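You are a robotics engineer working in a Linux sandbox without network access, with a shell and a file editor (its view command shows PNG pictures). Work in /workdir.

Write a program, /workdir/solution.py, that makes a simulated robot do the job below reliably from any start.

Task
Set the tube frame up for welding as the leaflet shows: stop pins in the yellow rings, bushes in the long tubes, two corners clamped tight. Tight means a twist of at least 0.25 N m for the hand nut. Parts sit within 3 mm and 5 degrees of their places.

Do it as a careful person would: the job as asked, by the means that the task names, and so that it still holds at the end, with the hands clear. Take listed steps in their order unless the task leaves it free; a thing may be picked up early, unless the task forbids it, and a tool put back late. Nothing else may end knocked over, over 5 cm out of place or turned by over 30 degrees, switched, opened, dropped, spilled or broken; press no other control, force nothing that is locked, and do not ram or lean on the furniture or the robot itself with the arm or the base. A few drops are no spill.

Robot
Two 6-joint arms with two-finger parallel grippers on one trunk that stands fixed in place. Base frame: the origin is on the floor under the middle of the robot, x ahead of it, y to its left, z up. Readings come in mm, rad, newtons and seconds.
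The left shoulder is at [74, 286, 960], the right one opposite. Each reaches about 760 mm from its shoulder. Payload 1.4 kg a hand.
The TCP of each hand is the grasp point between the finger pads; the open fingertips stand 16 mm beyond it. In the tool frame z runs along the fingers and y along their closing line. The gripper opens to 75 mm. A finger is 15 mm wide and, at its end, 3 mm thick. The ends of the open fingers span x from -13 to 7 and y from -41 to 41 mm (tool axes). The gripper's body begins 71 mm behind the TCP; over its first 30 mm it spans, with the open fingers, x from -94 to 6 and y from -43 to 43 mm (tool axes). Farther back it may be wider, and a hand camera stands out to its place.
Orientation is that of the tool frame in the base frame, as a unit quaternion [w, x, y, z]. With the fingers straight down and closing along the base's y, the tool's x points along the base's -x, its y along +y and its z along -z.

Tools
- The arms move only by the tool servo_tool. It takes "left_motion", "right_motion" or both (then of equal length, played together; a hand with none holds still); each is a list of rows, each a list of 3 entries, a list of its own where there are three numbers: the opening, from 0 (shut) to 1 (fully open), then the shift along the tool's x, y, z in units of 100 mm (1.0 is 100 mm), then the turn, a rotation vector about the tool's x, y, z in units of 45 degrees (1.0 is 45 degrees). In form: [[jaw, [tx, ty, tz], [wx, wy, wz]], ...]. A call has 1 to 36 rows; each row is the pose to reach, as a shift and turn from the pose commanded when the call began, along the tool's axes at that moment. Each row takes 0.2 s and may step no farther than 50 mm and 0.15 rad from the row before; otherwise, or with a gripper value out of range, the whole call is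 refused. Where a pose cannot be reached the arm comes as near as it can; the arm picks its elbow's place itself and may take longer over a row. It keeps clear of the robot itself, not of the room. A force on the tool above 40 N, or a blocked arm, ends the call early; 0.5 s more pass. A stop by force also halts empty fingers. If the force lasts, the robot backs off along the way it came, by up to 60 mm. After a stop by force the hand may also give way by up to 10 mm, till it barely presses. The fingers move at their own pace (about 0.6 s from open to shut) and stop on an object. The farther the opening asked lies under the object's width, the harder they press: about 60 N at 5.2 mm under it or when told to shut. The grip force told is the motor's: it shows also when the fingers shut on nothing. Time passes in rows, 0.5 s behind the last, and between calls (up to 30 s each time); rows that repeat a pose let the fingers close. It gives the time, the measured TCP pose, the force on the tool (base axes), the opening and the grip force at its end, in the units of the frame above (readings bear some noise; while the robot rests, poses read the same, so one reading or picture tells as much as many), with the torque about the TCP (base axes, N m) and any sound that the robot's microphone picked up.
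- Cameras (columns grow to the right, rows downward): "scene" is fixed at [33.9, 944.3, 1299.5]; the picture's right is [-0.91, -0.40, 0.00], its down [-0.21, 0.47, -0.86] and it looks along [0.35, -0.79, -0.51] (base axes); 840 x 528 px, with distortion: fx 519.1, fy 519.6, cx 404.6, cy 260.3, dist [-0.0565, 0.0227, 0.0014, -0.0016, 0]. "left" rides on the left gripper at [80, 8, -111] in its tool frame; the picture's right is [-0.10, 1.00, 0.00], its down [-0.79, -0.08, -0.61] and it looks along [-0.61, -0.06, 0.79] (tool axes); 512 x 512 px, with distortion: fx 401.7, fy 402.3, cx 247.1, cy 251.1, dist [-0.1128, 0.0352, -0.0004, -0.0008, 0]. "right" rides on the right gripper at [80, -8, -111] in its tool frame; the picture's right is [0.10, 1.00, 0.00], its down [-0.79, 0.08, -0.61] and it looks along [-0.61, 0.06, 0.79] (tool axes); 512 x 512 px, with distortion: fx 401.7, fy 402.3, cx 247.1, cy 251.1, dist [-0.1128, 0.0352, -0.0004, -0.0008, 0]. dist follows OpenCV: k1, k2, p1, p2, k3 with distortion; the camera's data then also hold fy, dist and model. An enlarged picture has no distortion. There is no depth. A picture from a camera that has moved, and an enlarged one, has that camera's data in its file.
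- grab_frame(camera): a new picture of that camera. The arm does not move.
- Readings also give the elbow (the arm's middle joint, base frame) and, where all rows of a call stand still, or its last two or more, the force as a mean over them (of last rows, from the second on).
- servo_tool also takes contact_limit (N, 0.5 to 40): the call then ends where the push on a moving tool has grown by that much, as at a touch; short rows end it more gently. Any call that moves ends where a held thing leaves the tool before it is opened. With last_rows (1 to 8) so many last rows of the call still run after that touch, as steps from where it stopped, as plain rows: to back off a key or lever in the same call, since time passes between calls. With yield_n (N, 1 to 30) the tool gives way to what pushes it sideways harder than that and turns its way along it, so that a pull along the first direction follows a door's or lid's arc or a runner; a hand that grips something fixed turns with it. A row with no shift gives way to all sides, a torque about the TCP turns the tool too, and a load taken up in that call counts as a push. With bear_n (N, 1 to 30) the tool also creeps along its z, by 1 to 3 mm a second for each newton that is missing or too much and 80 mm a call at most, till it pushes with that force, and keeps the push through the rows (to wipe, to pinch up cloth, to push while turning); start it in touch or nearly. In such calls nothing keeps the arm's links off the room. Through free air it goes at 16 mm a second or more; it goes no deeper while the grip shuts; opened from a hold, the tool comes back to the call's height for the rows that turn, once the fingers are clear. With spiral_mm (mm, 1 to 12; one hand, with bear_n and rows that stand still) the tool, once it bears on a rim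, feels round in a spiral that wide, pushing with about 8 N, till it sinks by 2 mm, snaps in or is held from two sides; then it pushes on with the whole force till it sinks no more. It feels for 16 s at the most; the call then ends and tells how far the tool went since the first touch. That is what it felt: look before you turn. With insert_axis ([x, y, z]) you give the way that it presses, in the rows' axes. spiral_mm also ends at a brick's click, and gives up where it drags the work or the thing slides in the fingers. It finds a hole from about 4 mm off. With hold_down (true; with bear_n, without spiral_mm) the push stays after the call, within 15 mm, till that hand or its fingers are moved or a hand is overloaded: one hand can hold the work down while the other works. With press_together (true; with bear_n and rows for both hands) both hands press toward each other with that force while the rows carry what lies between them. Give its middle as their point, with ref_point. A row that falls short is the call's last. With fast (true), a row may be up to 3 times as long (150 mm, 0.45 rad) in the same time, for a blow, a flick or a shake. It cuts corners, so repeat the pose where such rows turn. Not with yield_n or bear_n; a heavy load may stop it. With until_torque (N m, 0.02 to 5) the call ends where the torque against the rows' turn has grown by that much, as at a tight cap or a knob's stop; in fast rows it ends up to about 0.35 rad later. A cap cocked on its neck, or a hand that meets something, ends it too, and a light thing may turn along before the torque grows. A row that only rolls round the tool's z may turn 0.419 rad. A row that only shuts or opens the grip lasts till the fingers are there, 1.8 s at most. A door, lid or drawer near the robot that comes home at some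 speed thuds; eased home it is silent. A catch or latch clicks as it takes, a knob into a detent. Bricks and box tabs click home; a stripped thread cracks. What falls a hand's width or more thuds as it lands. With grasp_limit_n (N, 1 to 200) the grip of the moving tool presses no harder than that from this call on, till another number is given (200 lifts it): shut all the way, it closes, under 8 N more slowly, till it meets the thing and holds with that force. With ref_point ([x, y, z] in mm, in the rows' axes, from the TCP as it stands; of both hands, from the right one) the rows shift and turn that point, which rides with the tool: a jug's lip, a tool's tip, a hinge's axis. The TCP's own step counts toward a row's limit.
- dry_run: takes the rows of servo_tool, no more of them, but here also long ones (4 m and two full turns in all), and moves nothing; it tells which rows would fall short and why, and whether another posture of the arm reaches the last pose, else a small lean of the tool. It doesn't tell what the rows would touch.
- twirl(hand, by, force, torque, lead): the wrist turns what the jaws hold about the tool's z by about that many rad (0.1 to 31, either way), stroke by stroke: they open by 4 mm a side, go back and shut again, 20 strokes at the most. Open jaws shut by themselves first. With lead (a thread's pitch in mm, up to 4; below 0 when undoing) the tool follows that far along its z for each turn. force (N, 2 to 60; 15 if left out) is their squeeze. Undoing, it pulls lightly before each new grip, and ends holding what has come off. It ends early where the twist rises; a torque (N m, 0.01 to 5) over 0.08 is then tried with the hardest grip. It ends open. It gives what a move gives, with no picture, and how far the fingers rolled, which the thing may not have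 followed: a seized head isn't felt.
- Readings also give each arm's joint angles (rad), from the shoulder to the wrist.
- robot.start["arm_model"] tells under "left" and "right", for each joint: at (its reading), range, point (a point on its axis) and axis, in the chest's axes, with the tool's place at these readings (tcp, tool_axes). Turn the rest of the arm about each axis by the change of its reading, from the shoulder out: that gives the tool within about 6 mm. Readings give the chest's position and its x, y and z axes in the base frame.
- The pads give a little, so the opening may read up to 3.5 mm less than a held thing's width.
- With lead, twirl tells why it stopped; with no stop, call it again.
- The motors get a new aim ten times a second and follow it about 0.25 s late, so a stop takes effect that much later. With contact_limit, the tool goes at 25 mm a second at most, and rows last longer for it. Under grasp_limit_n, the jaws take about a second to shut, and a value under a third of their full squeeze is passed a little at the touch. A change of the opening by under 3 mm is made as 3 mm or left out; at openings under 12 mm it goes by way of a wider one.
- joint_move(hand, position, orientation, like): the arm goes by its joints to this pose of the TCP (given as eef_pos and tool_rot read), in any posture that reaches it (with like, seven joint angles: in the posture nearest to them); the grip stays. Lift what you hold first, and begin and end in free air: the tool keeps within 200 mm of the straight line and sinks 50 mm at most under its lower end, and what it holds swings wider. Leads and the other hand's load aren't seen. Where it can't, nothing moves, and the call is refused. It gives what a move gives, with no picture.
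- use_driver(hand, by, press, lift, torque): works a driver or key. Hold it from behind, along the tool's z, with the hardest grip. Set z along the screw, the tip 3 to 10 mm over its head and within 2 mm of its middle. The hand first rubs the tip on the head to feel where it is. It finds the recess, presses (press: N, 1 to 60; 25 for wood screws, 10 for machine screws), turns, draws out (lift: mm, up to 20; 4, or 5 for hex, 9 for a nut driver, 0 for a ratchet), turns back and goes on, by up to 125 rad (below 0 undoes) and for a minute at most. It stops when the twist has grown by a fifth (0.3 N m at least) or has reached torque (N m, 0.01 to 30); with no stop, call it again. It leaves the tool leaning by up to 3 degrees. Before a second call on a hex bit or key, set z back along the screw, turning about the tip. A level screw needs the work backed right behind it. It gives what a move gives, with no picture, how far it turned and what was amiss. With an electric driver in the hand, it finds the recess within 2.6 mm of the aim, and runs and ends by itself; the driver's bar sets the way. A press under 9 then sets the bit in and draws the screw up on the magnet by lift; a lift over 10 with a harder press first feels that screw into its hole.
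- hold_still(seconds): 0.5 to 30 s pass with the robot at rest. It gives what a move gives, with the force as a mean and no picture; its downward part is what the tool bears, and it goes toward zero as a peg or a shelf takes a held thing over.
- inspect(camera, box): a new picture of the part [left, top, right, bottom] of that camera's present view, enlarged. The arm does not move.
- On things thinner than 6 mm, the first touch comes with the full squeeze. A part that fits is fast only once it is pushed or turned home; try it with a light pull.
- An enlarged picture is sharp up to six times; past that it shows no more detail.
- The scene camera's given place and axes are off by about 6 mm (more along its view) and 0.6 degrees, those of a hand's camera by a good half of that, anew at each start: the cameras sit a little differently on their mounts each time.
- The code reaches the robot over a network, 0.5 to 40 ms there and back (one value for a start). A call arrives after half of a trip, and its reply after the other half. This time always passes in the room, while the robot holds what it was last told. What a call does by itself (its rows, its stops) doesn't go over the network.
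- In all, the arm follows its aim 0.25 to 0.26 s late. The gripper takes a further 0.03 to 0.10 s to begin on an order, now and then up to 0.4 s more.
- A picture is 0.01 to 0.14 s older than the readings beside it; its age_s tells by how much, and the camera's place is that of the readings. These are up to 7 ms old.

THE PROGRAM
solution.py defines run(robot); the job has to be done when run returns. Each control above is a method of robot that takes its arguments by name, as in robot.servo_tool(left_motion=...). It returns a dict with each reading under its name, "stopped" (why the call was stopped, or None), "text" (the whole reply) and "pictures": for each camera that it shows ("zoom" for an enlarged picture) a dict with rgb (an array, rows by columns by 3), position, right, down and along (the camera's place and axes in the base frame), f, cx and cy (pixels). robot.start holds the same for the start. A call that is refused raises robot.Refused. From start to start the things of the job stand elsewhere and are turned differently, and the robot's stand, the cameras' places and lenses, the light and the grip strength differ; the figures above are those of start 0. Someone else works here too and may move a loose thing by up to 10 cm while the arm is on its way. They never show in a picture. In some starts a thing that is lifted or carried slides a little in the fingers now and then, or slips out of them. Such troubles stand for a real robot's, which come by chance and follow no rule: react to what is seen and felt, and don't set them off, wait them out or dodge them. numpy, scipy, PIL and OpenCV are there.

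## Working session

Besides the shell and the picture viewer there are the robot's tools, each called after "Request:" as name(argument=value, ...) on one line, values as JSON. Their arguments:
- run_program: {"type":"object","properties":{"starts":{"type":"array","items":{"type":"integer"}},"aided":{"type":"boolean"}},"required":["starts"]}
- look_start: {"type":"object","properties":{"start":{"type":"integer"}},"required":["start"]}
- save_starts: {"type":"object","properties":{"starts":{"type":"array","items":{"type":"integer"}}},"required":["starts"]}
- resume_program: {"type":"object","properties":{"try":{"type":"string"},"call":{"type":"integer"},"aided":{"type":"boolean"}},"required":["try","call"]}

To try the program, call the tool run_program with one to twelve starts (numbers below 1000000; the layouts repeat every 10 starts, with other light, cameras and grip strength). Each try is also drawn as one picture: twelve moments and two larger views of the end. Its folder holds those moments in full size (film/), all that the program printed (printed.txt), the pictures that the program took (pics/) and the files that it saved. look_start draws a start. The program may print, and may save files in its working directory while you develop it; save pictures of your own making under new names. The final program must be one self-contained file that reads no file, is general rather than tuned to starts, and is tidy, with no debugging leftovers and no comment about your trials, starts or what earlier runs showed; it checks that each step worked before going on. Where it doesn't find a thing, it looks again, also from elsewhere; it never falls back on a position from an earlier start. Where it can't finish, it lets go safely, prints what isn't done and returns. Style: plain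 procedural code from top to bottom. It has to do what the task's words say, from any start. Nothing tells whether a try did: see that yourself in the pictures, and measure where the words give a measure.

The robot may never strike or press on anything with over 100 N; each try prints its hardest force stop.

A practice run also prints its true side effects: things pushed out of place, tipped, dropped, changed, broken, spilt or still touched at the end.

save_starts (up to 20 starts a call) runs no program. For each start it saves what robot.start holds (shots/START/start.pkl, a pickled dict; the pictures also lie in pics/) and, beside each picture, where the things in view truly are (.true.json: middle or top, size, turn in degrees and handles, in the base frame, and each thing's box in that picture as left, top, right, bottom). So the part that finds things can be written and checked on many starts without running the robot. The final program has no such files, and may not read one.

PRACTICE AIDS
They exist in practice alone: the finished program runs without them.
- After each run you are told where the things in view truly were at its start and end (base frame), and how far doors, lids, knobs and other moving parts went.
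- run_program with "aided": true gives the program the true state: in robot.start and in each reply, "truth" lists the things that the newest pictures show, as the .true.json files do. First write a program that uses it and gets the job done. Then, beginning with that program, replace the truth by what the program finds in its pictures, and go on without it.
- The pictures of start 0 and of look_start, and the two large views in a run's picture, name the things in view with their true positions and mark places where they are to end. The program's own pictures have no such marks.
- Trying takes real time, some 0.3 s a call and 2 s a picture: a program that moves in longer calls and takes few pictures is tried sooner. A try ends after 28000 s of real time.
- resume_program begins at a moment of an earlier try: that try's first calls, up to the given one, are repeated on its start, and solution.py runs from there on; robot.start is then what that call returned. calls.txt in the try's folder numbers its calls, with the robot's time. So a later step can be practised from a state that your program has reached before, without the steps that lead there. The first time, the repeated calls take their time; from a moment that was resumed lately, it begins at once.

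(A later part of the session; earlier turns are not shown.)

```bash
cd /workdir; ls; wc -l src/*.py; cat src/p6*.py
```

```text
build.py
dbg.py
e1.py
e2.py
e3.py
e4.py
ed.py
exp_head.py
fake.py
fit3.py
kin.py
lib.py
lint.py
mont.py
old
pics
q.sh
r.py
runs
shots
solution.py
src
st0.pkl
st1.pkl
st1b.pkl
start0
t10.py
t11.py
t12.py
t13.py
t20.py
t21.py
t22.py
t23.py
t24.py
t25.py
t26.py
t3.py
t30.py
t31.py
t32.py
t33.py
t4.py
t40.py
t41.py
t42.py
t43.py
t44.py
t45.py
t46.py
t47.py
t48.py
t49.py
t5.py
t50.py
t51.py
t52.py
t53.py
t54.py
t55.py
t56.py
t57.py
t58.py
t59.py
t6.py
t60.py
t61.py
t62.py
t63.py
t64.py
t65.py
t66.py
t67.py
t68.py
t69.py
t7.py
t70.py
t71.py
t72.py
t73.py
t74.py
t75.py
t76.py
t77.py
t78.py
t79.py
t8.py
t80.py
t81.py
t82.py
t83.py
t84.py
t85.py
t86.py
t87.py
t88.py
t89.py
t9.py
t90.py
t91.py
t92.py
t93.py
t94.py
t95.py
t96.py
two.sh
v.sh
vis0.py
    77 src/p0_head.py
   111 src/p1_arm.py
    80 src/p2_shapes.py
   218 src/p3_see.py
   146 src/p4_fit.py
   306 src/p5_search.py
   371 src/p6_plan.py
   265 src/p7_move.py
   174 src/p8_look.py
   623 src/p9_job.py
  2371 total


# ---------------------------------------------------------------- choosing grasps

# Width between the fingers, height of the fingertips in the part's frame, and places along the part.
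GRIPS = {'pin': (24, 2.0, [0]), 'bush': (24, 6.5, [0]), 'washer': (26, -3.0, [0]), 'nut': (38.5, -7.0, [0]),
         'bar': (22, -4.5, [0, 15, -15, 32, -32]), 'short tube': (25, -8.5, [0, 15, -15, 30, -30]),
         'long tube': (25, -8.5, [0, 15, -15, 30, -30, 50, -50, 70, -70])}
# From roomy to tight: how far each finger opens, the margin kept round it, and the cost.
ROOMS = [(8, 7, 0.0), (5, 4, 0.5), (3, 2, 2.0)]
HOLES = {'washer': 10.4, 'bar': 11.2, 'long tube': 16}
PAD, TIP = 10 * Z, 14 * Z
BODY = np.vstack([box(np.linspace(-95, 8, 7), np.linspace(-43, 43, 6), (-70, -93)),
                  box((30, 55), (-12, 12), (-118,)), box((79, 103), (-20, 0, 20), (-113, -137))]
                 + [circle(32, z, 8) - 44 * X for z in (-120, -150, -180)])


def finger_section(z):
    return [np.interp(-z, -FINGER[:, 0], FINGER[:, column]) for column in (1, 2)]


def finger_points(width, gap):
    """Points on the fingers round a part of this width, out to where they stand when each is open by the gap."""
    rows = []
    for z in (16, 12, 8, 1, -6, -14, -23, -32, -43, -55, -68):
        back, thick = finger_section(z)
        sides = np.linspace(1, gap + thick, int((gap + thick) / 12) + 2) + width / 2
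        rows.append(box(np.linspace(back, 7, int((7 - back) / 12) + 2), np.r_[sides, -sides], (z,)))
    return np.vstack(rows)


def span_of(kind):
    """For long parts, the distance from the middle at which a wrong turn is reckoned."""
    return 0.45 * radius_of(kind) if radius_of(kind) > 40 else 0


def is_toppled(T):
    return abs(T[..., 2, 2]) < 0.9


def is_lying(kind, T):
    """Whether the part is a round one that lies on its side."""
    return not span_of(kind) and is_toppled(T)


def part_points(kind):
    """Points all over the part's surface."""
    corners = np.vstack(SHAPES[kind]['solids'])
    if len(corners) > 8:
        return corners[::4]
    return np.linspace(corners[corners[:, 0] > 0], corners[corners[:, 0] > 0] * [-1, 1, 1], 25).reshape(-1, 3)


def overlap(heights, tools, points, margins):
    """How far each tool pose has to rise for the points to keep their margins above the heights."""
    points = carry(tools, points)
    return (height_at(heights, points) + margins - points[..., 2]).max(-1)


def surroundings(without=()):
    heights = height_map(STATE['things'], without)
    return {margin: widen(heights, margin) for margin in (0, 2, 4, 7, 12)}


def room_for(tools, width, maps):
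    """For each tool pose the first of ROOMS that the hand has there, or their number for none."""
    rooms = np.full(len(tools), len(ROOMS))
    for index, (gap, margin, _) in list(enumerate(ROOMS))[::-1]:
        tried = np.flatnonzero(rooms == index + 1)
        fingers = finger_points(width, gap)
        clear = overlap(maps[margin], tools[tried], fingers, 1 + (16 - fingers[:, 2]) * margin / 100) < 0
        clear &= overlap(maps[12 if margin > 2 else 7], tools[tried], BODY, 2 + margin) < 0
        rooms[tried[clear]] = index
    return rooms


def rough_grasps(kind):
    """Grasps of a round part that lies on its side, aslant or end to end. They turn it in the fingers by an unknown
    amount, so they serve only to fetch it to a handier place."""
    lying, head = spin(X, SHAPES[kind]['rests'][1][0] * DEG), {'pin': 8, 'bush': 12, 'nut': 4}[kind]
    leans = [-35, -28, -20, -10, 5, 20, 30, 36, 42, 48, 54]
    for degrees, lean in itertools.product([0, 22, 45, 68, 112, 135, 158], leans):
        for yaw in np.array([degrees, degrees + 180]) * DEG:
            tool = downward(carry(lying, [head * np.sin(yaw) ** 2 * Z])[0] * [1, 1, 0], yaw, lean * DEG) @ shift(-PAD)
            width = 2 * abs(carry(inverse(tool) @ lying, part_points(kind))[:, 1]).max()
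            yield inverse(lying) @ tool, 1 + np.sin(2 * yaw) ** 2, 4 * round(width / 4), True


def plain_grasps(kind, lowest):
    """Grasps from above, leaning along the part's x, whose fingertips reach down to this height in its frame."""
    width, _, places = GRIPS[kind]
    leans = np.r_[-180:-145:10, -145:-30:5, -30:35:10, 35:57:3, 60:125:10, 125:150:5, 150:180:10]
    leans = leans if kind in ('pin', 'bush', 'nut') else leans[abs(leans) < 60]
    pad = np.array([-2 if kind == 'nut' else 0, 0, 10])
    tips = np.array([(7, 0, 16), (-5, 0, 16), (-13, 0, 9), (-20, 0, 1)]) - pad
    for yaw, place, lean in itertools.product([0, np.pi][:1 + ('tube' in kind)], places, leans * DEG):
        slope = np.clip(lean, -0.8, 0.8)
        depth = (tips @ [np.sin(slope), 0, np.cos(slope)]).max()
        yield (downward([place, 0, lowest + depth], yaw, lean) @ shift(-pad),
               (place / 30) ** 2 + 0.3 * ('shank' in SHAPES[kind] and lean < 0.1), width, False)


def edge_grasps(kind):
    """Shallow grasps of a long part that lies on its side. They serve only to roll it back."""
    for roll, (tool, cost, _, _) in itertools.product((-90, 90), plain_grasps(kind, 1)):
        if cost < 0.3 and tool[2, 2] < -0.75:
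            yield spin(X, roll * DEG) @ tool, cost, 2 * SHAPES[kind]['rests'][0][1], True


@functools.lru_cache(None)
def grasps_of(kind, toppled=False):
    """Tool poses in the part's frame, with what each costs, its width and whether it is a rough one."""
    grasps = list(plain_grasps(kind, GRIPS[kind][1]))
    if toppled and kind != 'washer':
        grasps += edge_grasps(kind) if span_of(kind) else rough_grasps(kind)
    return np.array(grasps, [('tool', float, (4, 4)), ('cost', float), ('width', float), ('rough', bool)])


def stances(kind, T, rolls=(0, 6, -6, 12, -12, 18, -18, 24, -24)):
    """Poses in which the part may be taken from T or left there, and what each costs. A long one may be rolled
    about a lower edge by these degrees."""
    period = SHAPES[kind]['period']
    if period < 180:
        return T @ spin(Z, np.arange(0, 360, 10) * DEG), np.zeros(36)
    starts, rolled = (T @ spin(Z, np.arange(0, 360, period) * DEG))[:, None], spin(X, np.array(rolls) * DEG)
    edges = box((0,), (-1, 1), (-1, 1)) * [0, GRIPS[kind][0] / 2, SHAPES[kind]['rests'][0][1]]
    edges = edges[carry(starts @ rolled, edges)[..., 2].argmin(-1)]
    poses = starts @ shift(edges) @ rolled @ shift(-edges)
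    return poses.reshape(-1, 4, 4), np.tile(np.minimum(np.abs(rolls), 24) / 7, len(poses))


def strokes_from(free):
    """For poses at steps of 10 degrees round a circle: how many degrees the hand can turn on clockwise from each."""
    return 10 * np.cumprod([np.roll(free, steps, 0) for steps in range(20)], 0)[1:].sum(0)


def chances(kind, poses, costs, grasps, maps):
    """For each hand and grasp: the least cost of holding the part in one of the poses, that pose and the room."""
    tools = poses[:, None] @ grasps['tool']
    costs = costs[:, None] + (np.arccos(np.clip(-tools[..., 2, 2], -1, 1)) / (40 * DEG)) ** 2
    if is_lying(kind, poses[0]):
        costs = costs + (tools[..., 2, 1] / 0.25) ** 2
    tried = costs < 7
    tried[:, grasps['rough']] &= is_toppled(poses)[:, None]
    if not span_of(kind):
        tried[1:, grasps['rough']] = False
    totals, rooms = np.full((2,) + costs.shape, np.inf), np.full(costs.shape, len(ROOMS))
    for total, hand in zip(totals, SIDE):
        total[tried] = costs[tried] + np.maximum(strain(hand, tools[tried]), strain(hand, shift(45 * Z) @ tools[tried]))
    for width in set(grasps['width']):
        tried = np.isfinite(totals).any(0) & (grasps['width'] == width)
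        if tried.any():
            rooms[tried] = room_for(tools[tried], width, maps)
    totals += np.array([cost for _, _, cost in ROOMS] + [np.inf])[rooms]
    if kind == 'nut' and poses[0, 2, 3] > STUD_TOP:
        strokes = np.array([strokes_from(np.isfinite(total)) for total in totals])
        totals += np.where(strokes < 90, np.inf, (170 - strokes).clip(0) / 30)
    best = totals.argmin(1)
    return totals.min(1), poses[best], rooms[best, np.arange(len(grasps))]


def on_table(place, margin):
    """Whether the place lies within the margin of the rectangle in which things of the job have been seen."""
    return (STATE['table'][0] - margin < place).all() and (place < STATE['table'][1] + margin).all()


def resting_places(thing, maps):
    """Free places where the part can be put down on its way: plain holes, the plate's top and the table."""
    kind, shape, places = thing['kind'], SHAPES[thing['kind']], []
    rests, flat = shape['rests'][:1 if span_of(kind) or thing['T'][2, 2] > 0.9 else 2], -widen(-maps[0], 4)
    if 'shank' in shape:
        places = [shift(hole + (rests[0][1] - shape['shank']) * Z) for hole in GRID[~RINGED]
                  if height_at(maps[12], hole + circle(12, 0, 8)).max() < 1]
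        rests = rests[1:]
    for (roll, middle), x, y in itertools.product(rests, range(-175, 176, 50), range(-475, 476, 50)):
        support = height_at(maps[0], np.array([x, y]))
        if support in (TABLE, 0) and on_table([x, y], 0):
            for yaw in range(0, 360 if roll else shape['period'] if span_of(kind) else 1, 30):
                T = shift([x, y, support + middle]) @ spin(Z, yaw * DEG) @ spin(X, roll * DEG)
                points = carry(T, part_points(kind))
                if height_at(maps[12], points).max() <= support <= height_at(flat, points).min():
                    places.append(T)
    return places


def ways_to_take(kind, T, grasps, maps):
    """Like chances, for a part that lies at T. A standing nut's lobes have to face the pads in pairs."""
    poses, costs = stances(kind, T)
    if kind == 'nut':
        costs = costs + np.array([0, 1.5, np.inf, 0.5 if is_lying(kind, T) else np.inf, np.inf, 1.5] * 6)
    totals, poses, rooms = chances(kind, poses, 1.5 * costs, grasps, maps)
    return totals + grasps['cost'], poses, rooms


def plan_move(thing, goals, thorough):
    """The first move on the cheapest way of the part to one of the goals, or None. After setbacks the costs are
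    shaken, so that another grasp gets its turn."""
    kind, maps = thing['kind'], surroundings([thing])
    grasps = grasps_of(kind, thorough and is_toppled(thing['T']))
    grasps = grasps[~grasps['rough'] | np.isfinite(ways_to_take(kind, thing['T'], grasps, maps)[0]).any(0)]
    take, taken, take_rooms = ways_to_take(kind, thing['T'], grasps, maps)
    take = take + STATE['dice'].uniform(0, np.clip(STATE['setbacks'] - 1, 0, 7), take.shape)
    places = list(goals)
    options = [chances(kind, *stances(kind, T), grasps, maps) for T in places]
    leave = np.array([option[0] for option in options])
    if thorough and np.isfinite(take).any() and (take + leave).min() > 3.5:
        places += resting_places(thing, maps)
        rolls = (0, 35, -35) if grasps['rough'].any() else (0,)
        options += [chances(kind, *stances(kind, T, rolls), grasps, maps) for T in places[len(goals):]]
        at = np.array([option[0] for option in options])
        leave = np.concatenate([leave, np.inf + at[len(goals):]])
        for _ in range(3):
            onward = 2.5 + (at + grasps['cost'] + leave.min(0)).min((1, 2))
            leave[len(goals):] = (at + onward[:, None, None])[len(goals):]
    detours = np.array([length(T[:3, 3] - thing['T'][:3, 3]) / 2000 for T in places])
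    totals = take + leave + detours[:, None, None]
    place, side, grasp = np.unravel_index(totals.argmin(), totals.shape)
    if not np.isfinite(totals.min()):
        return None
    _, left, leave_rooms = options[place]
    return dict(thing=thing, cost=totals.min(), take=take[side, grasp], hand=list(SIDE)[side], grasp=grasps[grasp],
                final=place < len(goals), place=places[place], taken=taken[side, grasp], left=left[side, grasp],
                gaps=[ROOMS[rooms[side, grasp]][0] for rooms in (take_rooms, leave_rooms)])


def plan_nudge(thing):
    """The grasp by which a long part on the plate is best slid into its place, or None."""
    kind, grasps = thing['kind'], grasps_of(thing['kind'])
    poses, costs = stances(kind, thing['T'])
    take, taken, rooms = chances(kind, poses, 4 * costs, grasps, surroundings([thing]))
    take = take + 0.1 * grasps['cost'] + 0.3 * np.array([[STATE[hand]['parked']] for hand in SIDE])
    side, grasp = np.unravel_index(take.argmin(), take.shape)
    if np.isfinite(take.min()):
        return dict(thing=thing, hand=list(SIDE)[side], grasp=grasps[grasp], taken=taken[side, grasp],
                    gaps=[ROOMS[rooms[side, grasp]][0]])


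def slanted(angles):
    """Tool turns for rows of bearing, lean and roll."""
    return spin(Z, angles[..., 0]) @ spin(Y, np.pi - angles[..., 1]) @ spin(Z, angles[..., 2])


def finger_edges(angles, way, sections):
    """For each turn of the tool, how far points on its shut fingers lie along the way, to the left of it and up."""
    edges = [box(np.linspace(back, 7, 4), (-thick, thick), (z,))
             for z, back, thick in zip(sections, *finger_section(np.array(sections)))]
    return np.moveaxis(carry(slanted(angles), np.vstack(edges)) @ np.c_[way, np.cross(Z, way), Z], -1, 0)


def hooked(angles, way, depth):
    """Places of the slanted tool at which its shut fingers reach the depth below the origin and stand just behind it,
    seen along the way; and the risk that they slip past, which is less where they bear broadly."""
    ahead, across, up = finger_edges(angles, way, range(16, -36, -3))
    ahead = np.where(up < up.min(1, keepdims=True) + depth, ahead, -99)
    weights = np.exp(ahead / 2) / np.exp(ahead / 2).sum(1, keepdims=True)
    middle = (weights * across).sum(1)
    breadth = (weights * abs(across - middle[:, None])).sum(1)
    return -np.c_[ahead.max(1) + 5, middle, up.min(1) + depth] @ [way, np.cross(Z, way), Z], np.exp(-breadth / 3)


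def nested(angles, way, depth):
    """Like hooked, for fingers in a hole round the origin that is 3.6 times as wide as they reach into it. The risk
    is that of a shallow hold and of riding up its rim."""
    *flat, up = finger_edges(angles, way, np.arange(16, 6, -0.7))
    below = up.min(1, keepdims=True) + depth - up
    flat = np.where(below > 0, flat, np.nan)
    middle = (np.nanmax(flat, 2) + np.nanmin(flat, 2)) / 2
    fits = np.nanmax(np.hypot(*(flat - middle[..., None])), 1) < 1.8 * depth - 0.7
    ramp = (np.nanmax(flat[0], 1) - np.where(below > 0.7 * depth, flat[0], -99).max(1)) / depth
    risk = np.where(fits, 2 * ramp + 25 / depth ** 2, np.inf)
    return -np.c_[middle.T, up.min(1) + depth] @ [way, np.cross(Z, way), Z], risk


def touch_costs(hand, tools, maps):
    costs = strain(hand, tools)
    tried = np.isfinite(costs)
    blocked = np.maximum(overlap(maps[2], tools[tried], finger_points(0, 0), -1.5),
                         overlap(maps[7], tools[tried], BODY, 8))
    costs[tried] += np.where(blocked > 0, np.inf, 0)
    return costs


def drawn(T, touch, way):
    """The poses of a part that is pushed along the way at a point of its edge: off its middle, it swings round like
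    a cart. None if that point is straight behind a long part."""
    shares, arm = np.linspace(8 / length(way), 1, 12), (touch - T[:3, 3]) * [1, 1, 0]
    angle = np.arctan2(np.cross(way, arm)[2], way @ arm) * (length(arm) > 25)
    turned = 2 * np.arctan(np.tan(angle / 2) * np.exp(-shares * length(way) / (1.7 * length(arm) + 1))) - angle
    if abs(angle) < 2.2 and abs(turned[-1]) < 50 * DEG:
        return shift(np.outer(shares, way)) @ about(touch, turned) @ T


def ease_of(kind, poses, maps):
    """What it costs to grasp the part after a push through these poses; None if it cannot be pushed there."""
    if np.ptp(height_at(maps[0], carry(poses, part_points(kind)))) < 2 and on_table(poses[-1, :2, 3], 20):
        return ways_to_take(kind, poses[-1], grasps_of(kind, is_toppled(poses[-1])), maps)[0].min()


def outlook(thing, maps):
    """A map of what it costs to push the part on, round all that is in the way, to where it can be grasped."""
    T, costs = thing['T'], np.full(CELLS, 99, np.float32)
    for pose in shift(square(280, 40)) @ T:
        ease = ease_of(thing['kind'], pose[None], maps)
        if ease is not None and ease < 10:
            cv2.circle(costs, (pose[:2, 3] - CORNER).astype(int).tolist(), 5, float(ease), -1)
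    cells = np.dstack(np.meshgrid(np.arange(CELLS[1]), np.arange(CELLS[0]))) + CORNER
    far = np.min([length(cells - arm_base(hand, STATE[hand]['errors'])[:2, 3]) for hand in SIDE], 0)
    free = (maps[12] == height_at(maps[0], T[:3, 3])) & (maps[0] == maps[12])
    for _ in range(100):
        costs = np.where(free, np.minimum(costs, 0.4 - widen(-costs, 5)), 99).astype(np.float32)
    return costs + (far - 660).clip(0) / 10


def pushes(thing, maps):
    """The free ways in which the part can be pushed over what it rests on. Gives for each direction and point of its
    edge, or its hole, the depths for the fingers, and the distances with what the push and a grasp after it cost."""
    kind, T, later = thing['kind'], thing['T'], outlook(thing, maps)
    surface, axis = carry(T, part_points(kind)), T[:3, 2] * is_lying(kind, T) + T[:3, 0] * bool(span_of(kind))
    deepest = min(np.ptp(surface[:, 2]), 24 if is_lying(kind, T) else 14)
    holds = [(hooked, along, {deepest, min(deepest, 8)}) for along in {0, 1.7 * span_of(kind), -1.7 * span_of(kind)}]
    holds += [(nested, 0, [HOLES[kind] / 3.6])] if kind in HOLES and abs(T[2, 2]) > 0.9 else []
    for (hold, along, depths), degrees in itertools.product(holds, range(0, 360, 10)):
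        way, ends, costs = spin(Z, degrees * DEG)[:3, 0], {}, []
        middle = T[:3, 3] + (along + 8 * is_lying(kind, T)) * axis
        behind = ((middle - surface) @ way)[abs((surface - middle) @ np.cross(Z, way)) < 13].max() * (hold is hooked)
        touch = np.r_[(middle - behind * way)[:2], surface[:, 2].max()]
        for distance in (25, 45, 65, 90, 120):
            poses = drawn(T, touch, distance * way)
            ease = None if poses is None else ease_of(kind, poses, maps)
            if ease is None:
                break
            costs.append(min(ease, 5 + height_at(later, poses[-1, :3, 3])))
            been = sum(length(start - poses[-1, :3, 3]) < 18 for start, _, _ in STATE['drags'])
            ends[distance] = 0.7 * costs[-1] + 0.3 * (costs[-2] if distance > 25 else costs[-1] + 3) + distance / 90 \
                + 0.5 * (along != 0) + 2 * been + 5 * abs(axis @ way * np.cross(axis, way)[2]) * (hold is hooked)
        for depth in depths if ends else []:
            failed = sum(length(start - T[:3, 3]) < 12 and (way @ former > 0.8) + 0.5 * (depth == deep)
                         for start, former, deep in STATE['drags'])
            yield hold, way, touch, depth, {distance: cost + 2 * failed + (deepest - depth) / 8 * (hold is hooked)
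                                            for distance, cost in ends.items()}


def plan_drag(thing):
    """How to hook the shut fingers behind a part that cannot be grasped, or into its hole, and draw it to a better
    place; or None. The hand may come more upright on the way."""
    T, maps, whole, best = thing['T'], surroundings([thing]), surroundings(), dict(cost=np.inf)
    every = box(range(0, 360, 10), range(0, 76, 5), range(-120, 121, 15)) * DEG
    shares = np.linspace(0, 1, 4)[:, None, None]
    options = sorted(pushes(thing, maps), key=lambda option: min(option[-1].values()))
    for hand in SIDE:
        angles = every[np.isfinite(strain(hand, shift(T[:3, 3] + 30 * Z) @ slanted(every)))]
        for hold, way, touch, depth, ends in options if len(angles) else []:
            if min(ends.values()) > best['cost']:
                break
            places, risk = hold(angles, way, depth)
            tools = shift(touch + places) @ slanted(angles)
            costs = angles[:, 1] ** 2 + risk + touch_costs(hand, tools, whole if hold is hooked else maps) \
                + strain(hand, shift(35 * Z) @ tools)
            some = np.repeat(np.argsort(costs)[:min(40, np.isfinite(costs).sum())], 2)
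            rising = np.resize([0, 0.3 * DEG * (hold is hooked)], len(some))
            for distance in ends if len(some) else []:
                tips = carry(tools[some], [TIP])[:, 0] + shares * (distance + 7) * way
                strokes = shift(tips) @ slanted(angles[some] - shares * np.outer(rising * distance, Y)) @ shift(-TIP)
                totals = ends[distance] + costs[some] + 0.5 * (rising > 0) \
                    + touch_costs(hand, shift(2 * Z) @ strokes[1:], maps).mean(0)
                if totals.min() < best['cost']:
                    best = dict(thing=thing, cost=totals.min(), hand=hand, stroke=strokes[:, totals.argmin()],
                                touch=touch, way=distance * way, depth=depth,
                                borne=hold is nested or touch[2] - depth < height_at(maps[0], touch) + 2)
                    best.update(ease=ends[distance], angles=angles[some[totals.argmin()]] / DEG)  # DBG
    return best if best['cost'] < np.inf else None
```

```bash
cd /workdir; cat src/p9*.py | head -330
```

```text
# ---------------------------------------------------------------- taking and setting parts

WEIGHTS = {'pin': 1.1, 'bush': 0.7, 'washer': 0.3, 'nut': 0.4, 'bar': 2.2, 'short tube': 2.8, 'long tube': 4.6}
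# Where to aim, beside the best guess, in the tries to get a part in.
PECKS = [(0, 0), (0, 0), (1.4, 0), (-1.4, 0), (0, 1.5), (0, -1.5), (2.6, 0), (-2.6, 0)]


def hover(hand, tool, points, least):
    """Joint angles above the tool pose, clear of everything. The wrist stands a little off, so that it has to
    move on the way down and cannot stick beside its aim."""
    heights = widen(height_map(STATE['things'], [STATE[hand]['held']]), 18)
    q = joints_for(hand, shift(max(least, overlap(heights, tool, points, 16)) * Z) @ tool)
    return q + np.where(q >= joints_for(hand, tool), 1, -1) * [0, 0, 0, 0, 1.7 * DEG, 1.7 * DEG]


def as_arm_sees(view):
    """Takes poses found in the view into the frame in which the arm's model places the tool."""
    return true_tool(view['hand'], view['q'], view['drive']) @ mount(view['hand']) @ inverse(view['camera'])


def in_reach(hand, tool):
    q = joints_for(hand, tool)
    return abs(within_range(q) - q).max() < 1e-6


def sight_part(hand, thing):
    """Look at a part from close by. Gives what takes its former pose to the present one, as the arm sees it. The
    hand's shadow can hide a dark part, so a faint outline will do for one that other views have found here again."""
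    view, former = look(hand), thing['T']
    score, T = spot_again(view, thing)
    say('seen', thing['kind'], score, step_of(inverse(former) @ T)[3:] / DEG, T[:3, 3] - former[:3, 3])  # DBG
    if score < 0.5:
        T = former
    if thing['placed']:
        T = T @ shift((inverse(T) @ former)[0, 3] * X)
    thing['T'] = T
    least = 0.15 if times_missed(former) and not span_of(thing['kind']) else 0.5
    gone = not thing['placed'] and (score < least or ends_fit([view], thing) < 0.65)
    thing['T'] = shift((former[2, 3] - T[2, 3]) * Z) @ T
    if gone:
        STATE['empty'].append(former[:3, 3])
        raise RuntimeError(f"a {thing['kind']} is not where it should be")
    return as_arm_sees(view) @ T @ inverse(former)


def centred(grip, grasp):
    """The part's pose in the tool's frame once the fingers have squared it between them as the grasp has it."""
    grip = turn(np.cross(grip[:3, :3] @ grasp[:3, 1], Y)) @ grip
    grip[1, 3] = inverse(grasp)[1, 3]
    return grip


def bear(hand, share):
    """Let the command lead by what this share of the held part's weight will bend the joints; below 0, no longer."""
    arm = STATE[hand]
    weight = share * WEIGHTS[arm['held']['kind']] * Z
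    arm['leads'] = arm['leads'] + pressing(hand, [arm['read']], arm['grip'][:3, 3], weight) - arm['read']


def close_on(move):
    """Look at the part once more and grasp it."""
    hand, thing, kind, gap = move['hand'], move['thing'], move['thing']['kind'], move['gaps'][0]
    arm, (grasp, _, width, rough) = STATE[hand], move['grasp']
    opening = width + 2 * gap
    travel(hand, hover(hand, move['taken'] @ grasp, np.vstack([BODY, finger_points(opening, 0)]), 40), opening)
    taken = sight_part(hand, thing) @ move['taken']
    tool = taken @ grasp
    if not in_reach(hand, tool):
        raise RuntimeError(f'a {kind} is out of reach for this grasp')
    approach(hand, shift(27 * Z) @ tool, PAD, (gap / 3, 4), span_of(kind) / 2)
    glide(hand, [tool])
    if gap_to(hand, tool, PAD)[2] < -8:
        raise RuntimeError(f'the fingers did not get down beside a {kind}')
    trim(hand, tool, PAD, (1.6, 1), span_of(kind))
    set_jaw(hand, 0)
    say('closed', arm['width'], off(hand, tool))  # DBG
    least, most = min(13 if rough else 99, width - 4.5), width + (4.5 if rough or kind == 'nut' else 2)
    if arm['width'] < 5:
        STATE['empty'].append(thing['T'][:3, 3])
    if not least < arm['width'] < most:
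        raise RuntimeError(f'the fingers did not close on a {kind}')
    arm['grip'] = centred(inverse(tool_now(hand)) @ taken, grasp)


def take(move):
    hand, thing = move['hand'], move['thing']
    close_on(move)
    STATE[hand]['held'], thing['placed'] = thing, False
    bear(hand, 1)
    rise(hand, 40)


def nudge(move):
    """Grasp a long part where it lies and slide it into its place."""
    hand, thing, kind = move['hand'], move['thing'], move['thing']['kind']
    former, goal = thing['T'], nearest_goal(thing)
    way, angle = (goal - former)[:3, 3] * [1, 1, 0], turn_to(kind, former, goal)
    close_on(move)
    tool, middle = tool_now(hand), STATE[hand]['grip'][:3, 3]
    say('  wanted', way[:2], angle / DEG)  # DBG
    shove(hand, shift(way) @ about(carry(tool, [middle])[0], angle) @ tool, middle, span_of(kind), WEIGHTS[kind])
    thing['T'] = goal
    relax(hand)
    set_jaw(hand, GRIPS[kind][0] + 2 * move['gaps'][0])
    rise(hand, 45)


def feel_grip(hand, view):
    """Correct the held part's pose in the hand by the view. That it has slid or turned between the pads is believed
    only if that fits much better."""
    arm = STATE[hand]
    kind, tool = arm['held']['kind'], view['camera'] @ inverse(mount(hand))
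    T, frame, heights = tool @ arm['grip'], tool @ shift(PAD), height_map(STATE['things'], [arm['held']])
    spread = np.array([1, 0.25, 1, 0.002, 0.02 if span_of(kind) else 0.004, 0.003])
    fits = [(0, refine([view], kind, T, frame, spread, heights))]
    for drop, pitch in itertools.product((0, 4, 8), (0, -0.1, 0.1) if span_of(kind) else (0,)):
        slid = shift(-drop * Z) @ frame @ spin(Y, pitch) @ inverse(frame) @ T
        fits.append((0.15, refine([view], kind, slid, frame, [2, 0.25, 2, 0.002, 0.04, 0.003], heights, (8, 5, 3, 2))))
    score, fit = max([(0.5, T)] + [(match(view, kind, one, heights)[0] - malus, one) for malus, one in fits],
                     key=lambda found: found[0])
    say('grip', match(view, kind, T, heights)[0], score, step_of(inverse(frame) @ fit @ inverse(T) @ frame)[[0, 1, 2, 4]] / [1, 1, 1, DEG])  # DBG
    arm['grip'] = inverse(tool) @ fit


def foot_of(kind):
    return -SHAPES[kind]['rests'][0][1] * Z


def placed(kind):
    return [thing for thing in STATE['things'] if thing['kind'] == kind and thing['placed']]


def depth_of(kind, move):
    """How far the part slides into, onto or between something until it rests at its place."""
    if 'shank' in SHAPES[kind]:
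        return SHAPES[kind]['shank'] * (move['place'][2, 2] > 0.9)
    if 'tube' in kind:
        return 25 * move['final'] * (kind == 'short tube' or bool(placed('short tube')))
    return (STUD_TOP - move['place'][2, 3] - foot_of(kind)[2]) * move['final']


def dip(hand, tool, foot, span):
    """Aim the foot of the held part from just above its place in the tool pose, and let it down by the shoulder
    alone, so that the other joints keep the aim."""
    arm, above = STATE[hand], 5 + span / 12
    learn_leads(hand, glide(hand, [shift((above + 2) * Z) @ tool], 0.3, foot), 0.4, 0.2)
    swing = levers(hand, arm['read'], foot)[:, 1]
    trim(hand, shift(above * swing / swing[2]) @ tool, foot, (0.7, 3), span, swing / swing[2])
    before = off(hand, tool, foot)  # DBG
    down = (gap_to(hand, tool, foot)[2] - 8) / swing[2] + arm['leads'][0, 1] - arm['command'][1] + arm['read'][1]
    play(hand, arm['command'] + np.outer([0.3, 0.5, 0.7, 0.85, 1], down * np.eye(6)[1]))
    say('  dip', before[:3], off(hand, tool, foot), (arm['command'] - arm['read']) / DEG)  # DBG


def seat(hand, tool, foot, depth):
    """Push the held part down towards its place for as long as it follows. Gives how far above that it stays.
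    A leaning hand also pushes outward when it is sent down, so a part that sticks is pressed on plumb."""
    arm = STATE[hand]
    for _ in range(4):
        above = -gap_to(hand, tool, foot)[2]
        if above < 2:
            break
        glide(hand, [shift(-min(above + 2.5, 10 if above > depth - 5 else 30) * Z) @ tool_now(hand)], 0.25, foot)
        say('  pushed', off(hand, tool, foot), (STATE[hand]['command'] - STATE[hand]['read']) / DEG)  # DBG
        gap = gap_to(hand, tool, foot)
        if arm['held']['kind'] == 'washer' and -gap[2] > max(above - 3, 10) and length(gap[:2]) < 3:
            forces = np.array([-2 * Z, X - 3 * Z, Y - 4 * Z, -X - 4 * Z, -Y - 4 * Z, -4 * Z])
            play(hand, arm['leads'].mean(0) + np.vstack([pressing(hand, [arm['read']], foot, one) for one in forces]))
            say('  PLUMB', off(hand, tool, foot), (STATE[hand]['command'] - STATE[hand]['read']) / DEG)  # DBG
        if -gap_to(hand, tool, foot)[2] > above - 3:
            break
    gap = gap_to(hand, tool, foot)
    return -gap[2] if length(gap[:2]) < 9 else np.inf


def circling(hand, middle, tool, angle):
    """Joint angles that take the tool by the angle round the vertical through middle."""
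    share = np.linspace(0, 1, int(abs(angle) / DEG / 3) + 3)
    return joints_for(hand, about(middle, share * angle) @ tool)


def start_thread(hand):
    """Press the held nut on the stud on which it rests and turn it. True if it then stands a light pull."""
    arm, tool = STATE[hand], tool_now(hand)
    middle = (tool @ arm['grip'])[:3, 3]
    free = np.isfinite(strain(hand, about(middle, np.arange(36) * 10 * DEG) @ tool))
    angle = -np.clip(strokes_from(free)[0], 60, 170) * DEG
    steer(hand, pressing(hand, circling(hand, middle, tool, angle), arm['grip'][:3, 3], -4 * Z), 0.6)
    relax(hand)
    tool = tool_now(hand)
    say('  started', angle / DEG, (tool @ arm['grip'])[:3, 3] - middle, (arm['command'] - arm['read']) / DEG, arm['torque'])  # DBG
    glide(hand, [shift(18 * Z) @ tool])
    say('  pulled', off(hand, tool), (arm['command'] - arm['read']) / DEG)  # DBG
    return tool_now(hand)[2, 3] < tool[2, 3] + 7


def insert(hand, left, seen, depth):
    """Slide the held part into its hole, onto its stud or between its neighbours. After each miss a picture tells
    how to aim better. left is its pose in the end, seen takes that into the arm's frame."""
    arm, kind = STATE[hand], STATE[hand]['held']['kind']
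    mouth = shift(depth * Z) @ left
    target, aim = carry(mouth, [foot_of(kind)])[0], seen @ mouth
    ahead = unit((target - arm_base(hand, arm['errors'])[:3, 3]) * [1, 1, 0])
    for attempt, peck in enumerate(PECKS):
        foot = carry(arm['grip'], [foot_of(kind)])[0]
        tool = shift(peck[0] * ahead + peck[1] * np.cross(Z, ahead)) @ aim @ inverse(arm['grip'])
        if not in_reach(hand, tool):
            break
        dip(hand, tool, foot, span_of(kind) / 2)
        if kind != 'nut' and seat(hand, shift(-depth * Z) @ tool, foot, depth) < (5 if 'tube' in kind else depth - 10):
            return
        view = look(hand)
        feel_grip(hand, view)
        felt = carry(tool_now(hand) @ arm['grip'], [foot_of(kind)])[0]
        shown = carry(view['camera'] @ inverse(mount(hand)) @ arm['grip'], [foot_of(kind)])[0]
        ray = unit(view['camera'][:3, 3] - shown)
        too_low = np.clip(np.clip(shown[2], target[2] - 2.5, target[2]) - shown[2], -3, 3)
        miss = (shown - target + too_low * ray * ray[2] / (0.24 + ray[2] ** 2)) * [1, 1, 0]
        news = np.clip(felt - miss - carry(aim, [foot_of(kind)])[0], [-3.5, -3.5, -0.5], 3.5)
        say('  MISS', attempt, miss[:2], shown[2] - target[2], 'news', news)  # DBG
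        if kind == 'nut' and length(miss) < 2 + 0.4 * attempt and start_thread(hand):
            return
        aim = shift(0.65 * news) @ aim
        rise(hand, np.clip(target[2] - shown[2], 0, depth) + 14)
    raise RuntimeError(f'a {kind} would not go in')


def lay(hand, move, tool):
    """Set the held part down. A long tube comes down midway between the stud and the pins."""
    arm, kind = STATE[hand], STATE[hand]['held']['kind']
    foot = carry(arm['grip'], [foot_of(kind)])[0]
    if move['final']:
        tool = shift(-3.2 * move['place'][:3, 1] - 1.3 * X) @ tool
        for height, tolerance in ((68, 2.5), (31, 1.5)):
            approach(hand, shift(height * Z) @ tool, foot, (tolerance, 4), span_of(kind))
    dip(hand, tool, foot, span_of(kind) * (1 if move['final'] else 0.5))
    if seat(hand, tool, foot, 0) > 12:
        raise RuntimeError(f'a {kind} did not come down at its place')


def between_mitres(place):
    """How far from its place a tube goes in best: a little outward, and midway between the tubes at its ends."""
    ends = [(np.sign(tube['T'][:3, 3] @ place[:3, 0]), tube) for tube in placed('long tube') + placed('short tube')
            if abs(tube['T'][:3, 1] @ place[:3, 1]) < 0.5]
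    room = sum(side * (tube['T'][:3, 3] @ (side * place[:3, 0] - place[:3, 1])) for side, tube in ends) / 2
    return 1.4 * place[:3, 1] + np.clip(room, -1.5, 1.5) * place[:3, 0] * (len(ends) == 2)


def let_go(hand, opening):
    """Open the hand and lift it. A part that stands on one edge has to bear on that first, or the hand would spring
    up and throw it back. The finger under it is then drawn out."""
    arm, on_edge = STATE[hand], abs(tool_now(hand)[2, 1]) > 0.7
    if on_edge:
        play(hand, np.linspace(arm['command'], pressing(hand, [arm['read']], PAD, -2 * Z)[0], 7)[1:])
    elif span_of(arm['held']['kind']) or arm['held']['kind'] == 'nut':
        relax(hand)
    bear(hand, -1)
    arm['held'] = None
    set_jaw(hand, opening)
    if on_edge:
        glide(hand, [tool_now(hand) @ shift(-32 * Z)])
    rise(hand, 45)


def put(move):
    """Bring the held part to its place, let it go and see that it is there."""
    hand = move['hand']
    arm = STATE[hand]
    thing, kind = arm['held'], arm['held']['kind']
    depth = depth_of(kind, move)
    left = shift(between_mitres(move['place'])) @ move['left'] if depth and 'tube' in kind else move['left']
    travel(hand, hover(hand, left @ inverse(arm['grip']), hand_points(hand), depth + 25))
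    view = look(hand)
    if not move['grasp']['rough']:
        feel_grip(hand, view)
    if depth:
        insert(hand, left, as_arm_sees(view), depth)
    else:
        lay(hand, move, as_arm_sees(view) @ left @ inverse(arm['grip']))
    thing['T'] = move['place'].copy()
    if kind == 'nut':
        thing['T'][:3, :3] = spin(Z, yaw_of(tool_now(hand) @ arm['grip']))[:3, :3]
    let_go(hand, move['grasp']['width'] + 2 * move['gaps'][1])
    score, T = spot_again(look(hand), thing)
    say('PUT', kind, score, step_of(inverse(thing['T']) @ T)[3:] / DEG, T[:3, 3] - thing['T'][:3, 3])  # DBG
    if score < (0.7 if move['grasp']['rough'] else 0.45):
        raise RuntimeError(f'a {kind} is not where it was left')
    if not depth or span_of(kind):
        thing['T'] = shift((thing['T'][2, 3] - T[2, 3]) * Z) @ T
    thing['placed'] = move['final']


def drag(plan):
    """Hook the shut fingers behind the part and draw it along."""
    hand, thing, stroke, weight = plan['hand'], plan['thing'], plan['stroke'], WEIGHTS[plan['thing']['kind']]
    end = drawn(thing['T'], plan['touch'], plan['way'])[-1]
    STATE['drags'].append((thing['T'][:3, 3], unit(plan['way']), plan['depth']))
    travel(hand, hover(hand, stroke[0], np.vstack([BODY, finger_points(0, 0)]), plan['depth'] + 30), 0)
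    stroke = shift(gap_between(sight_part(hand, thing) @ stroke[0], stroke[0], TIP)) @ stroke
    approach(hand, shift((plan['depth'] + 7) * Z) @ stroke[0], TIP, (1.5, 3))
    glide(hand, [stroke[0]], 0.2, TIP)
    say('  touch', off(hand, stroke[0], TIP), (STATE[hand]['command'] - STATE[hand]['read']) / DEG)  # DBG
    path = joints_for(hand, np.concatenate([line(start, stop) for start, stop in zip(stroke, stroke[1:])]))
    down = -(0.9 + weight / 2 if plan['borne'] else 0.3) * Z
    forward = (0.6 * weight + 0.4 * length(down)) * unit(plan['way'])
    steer(hand, np.vstack([pressing(hand, path[:1], TIP, down), pressing(hand, path, TIP, down + forward)]), 0.15)
    say('  drawn', gap_to(hand, stroke[-1], TIP), (STATE[hand]['command'] - STATE[hand]['read']) / DEG)  # DBG
    relax(hand)
    rise(hand, 45)
    thing['T'] = shift(-0.15 * plan['way']) @ end
    review(thing, 130)
    say('  DRAGGED', *[np.r_[t['T'][:3, 3], yaw_of(t['T']) / DEG, t['T'][:3, 2]] for t in STATE['things'][-1:] + [dict(T=end)]])  # DBG


# ---------------------------------------------------------------- screwing the nuts down

def plan_strokes(nut):
    """The hand and grasp that turn the nut best, and the yaws of the nut between which they can."""
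    grasps, plans = grasps_of('nut')['tool'], []
    tools = (shift(nut['T'][:3, 3]) @ spin(Z, np.arange(36) * 10 * DEG))[:, None] @ grasps
    roomy = room_for(tools.reshape(-1, 4, 4), GRIPS['nut'][0] + 6, surroundings([nut])).reshape(36, -1) < 2
    for hand in SIDE:
        free = roomy & (np.maximum(strain(hand, tools), strain(hand, shift(45 * Z) @ tools)) < 1.2)
        strokes = (strokes_from(free) - 10) // 60 * 60
        worth = strokes + 100 * grasps[:, 2, 2] ** 2 - 10 * STATE[hand]['parked'] - 5 * strain(hand, tools).clip(0, 9)
        first, grasp = np.unravel_index(worth.argmax(), worth.shape)
        last = first * 10 - 5 - strokes[first, grasp]
        plans.append((worth.max(), hand, grasps[grasp], first * 10 * DEG, last * DEG))
```

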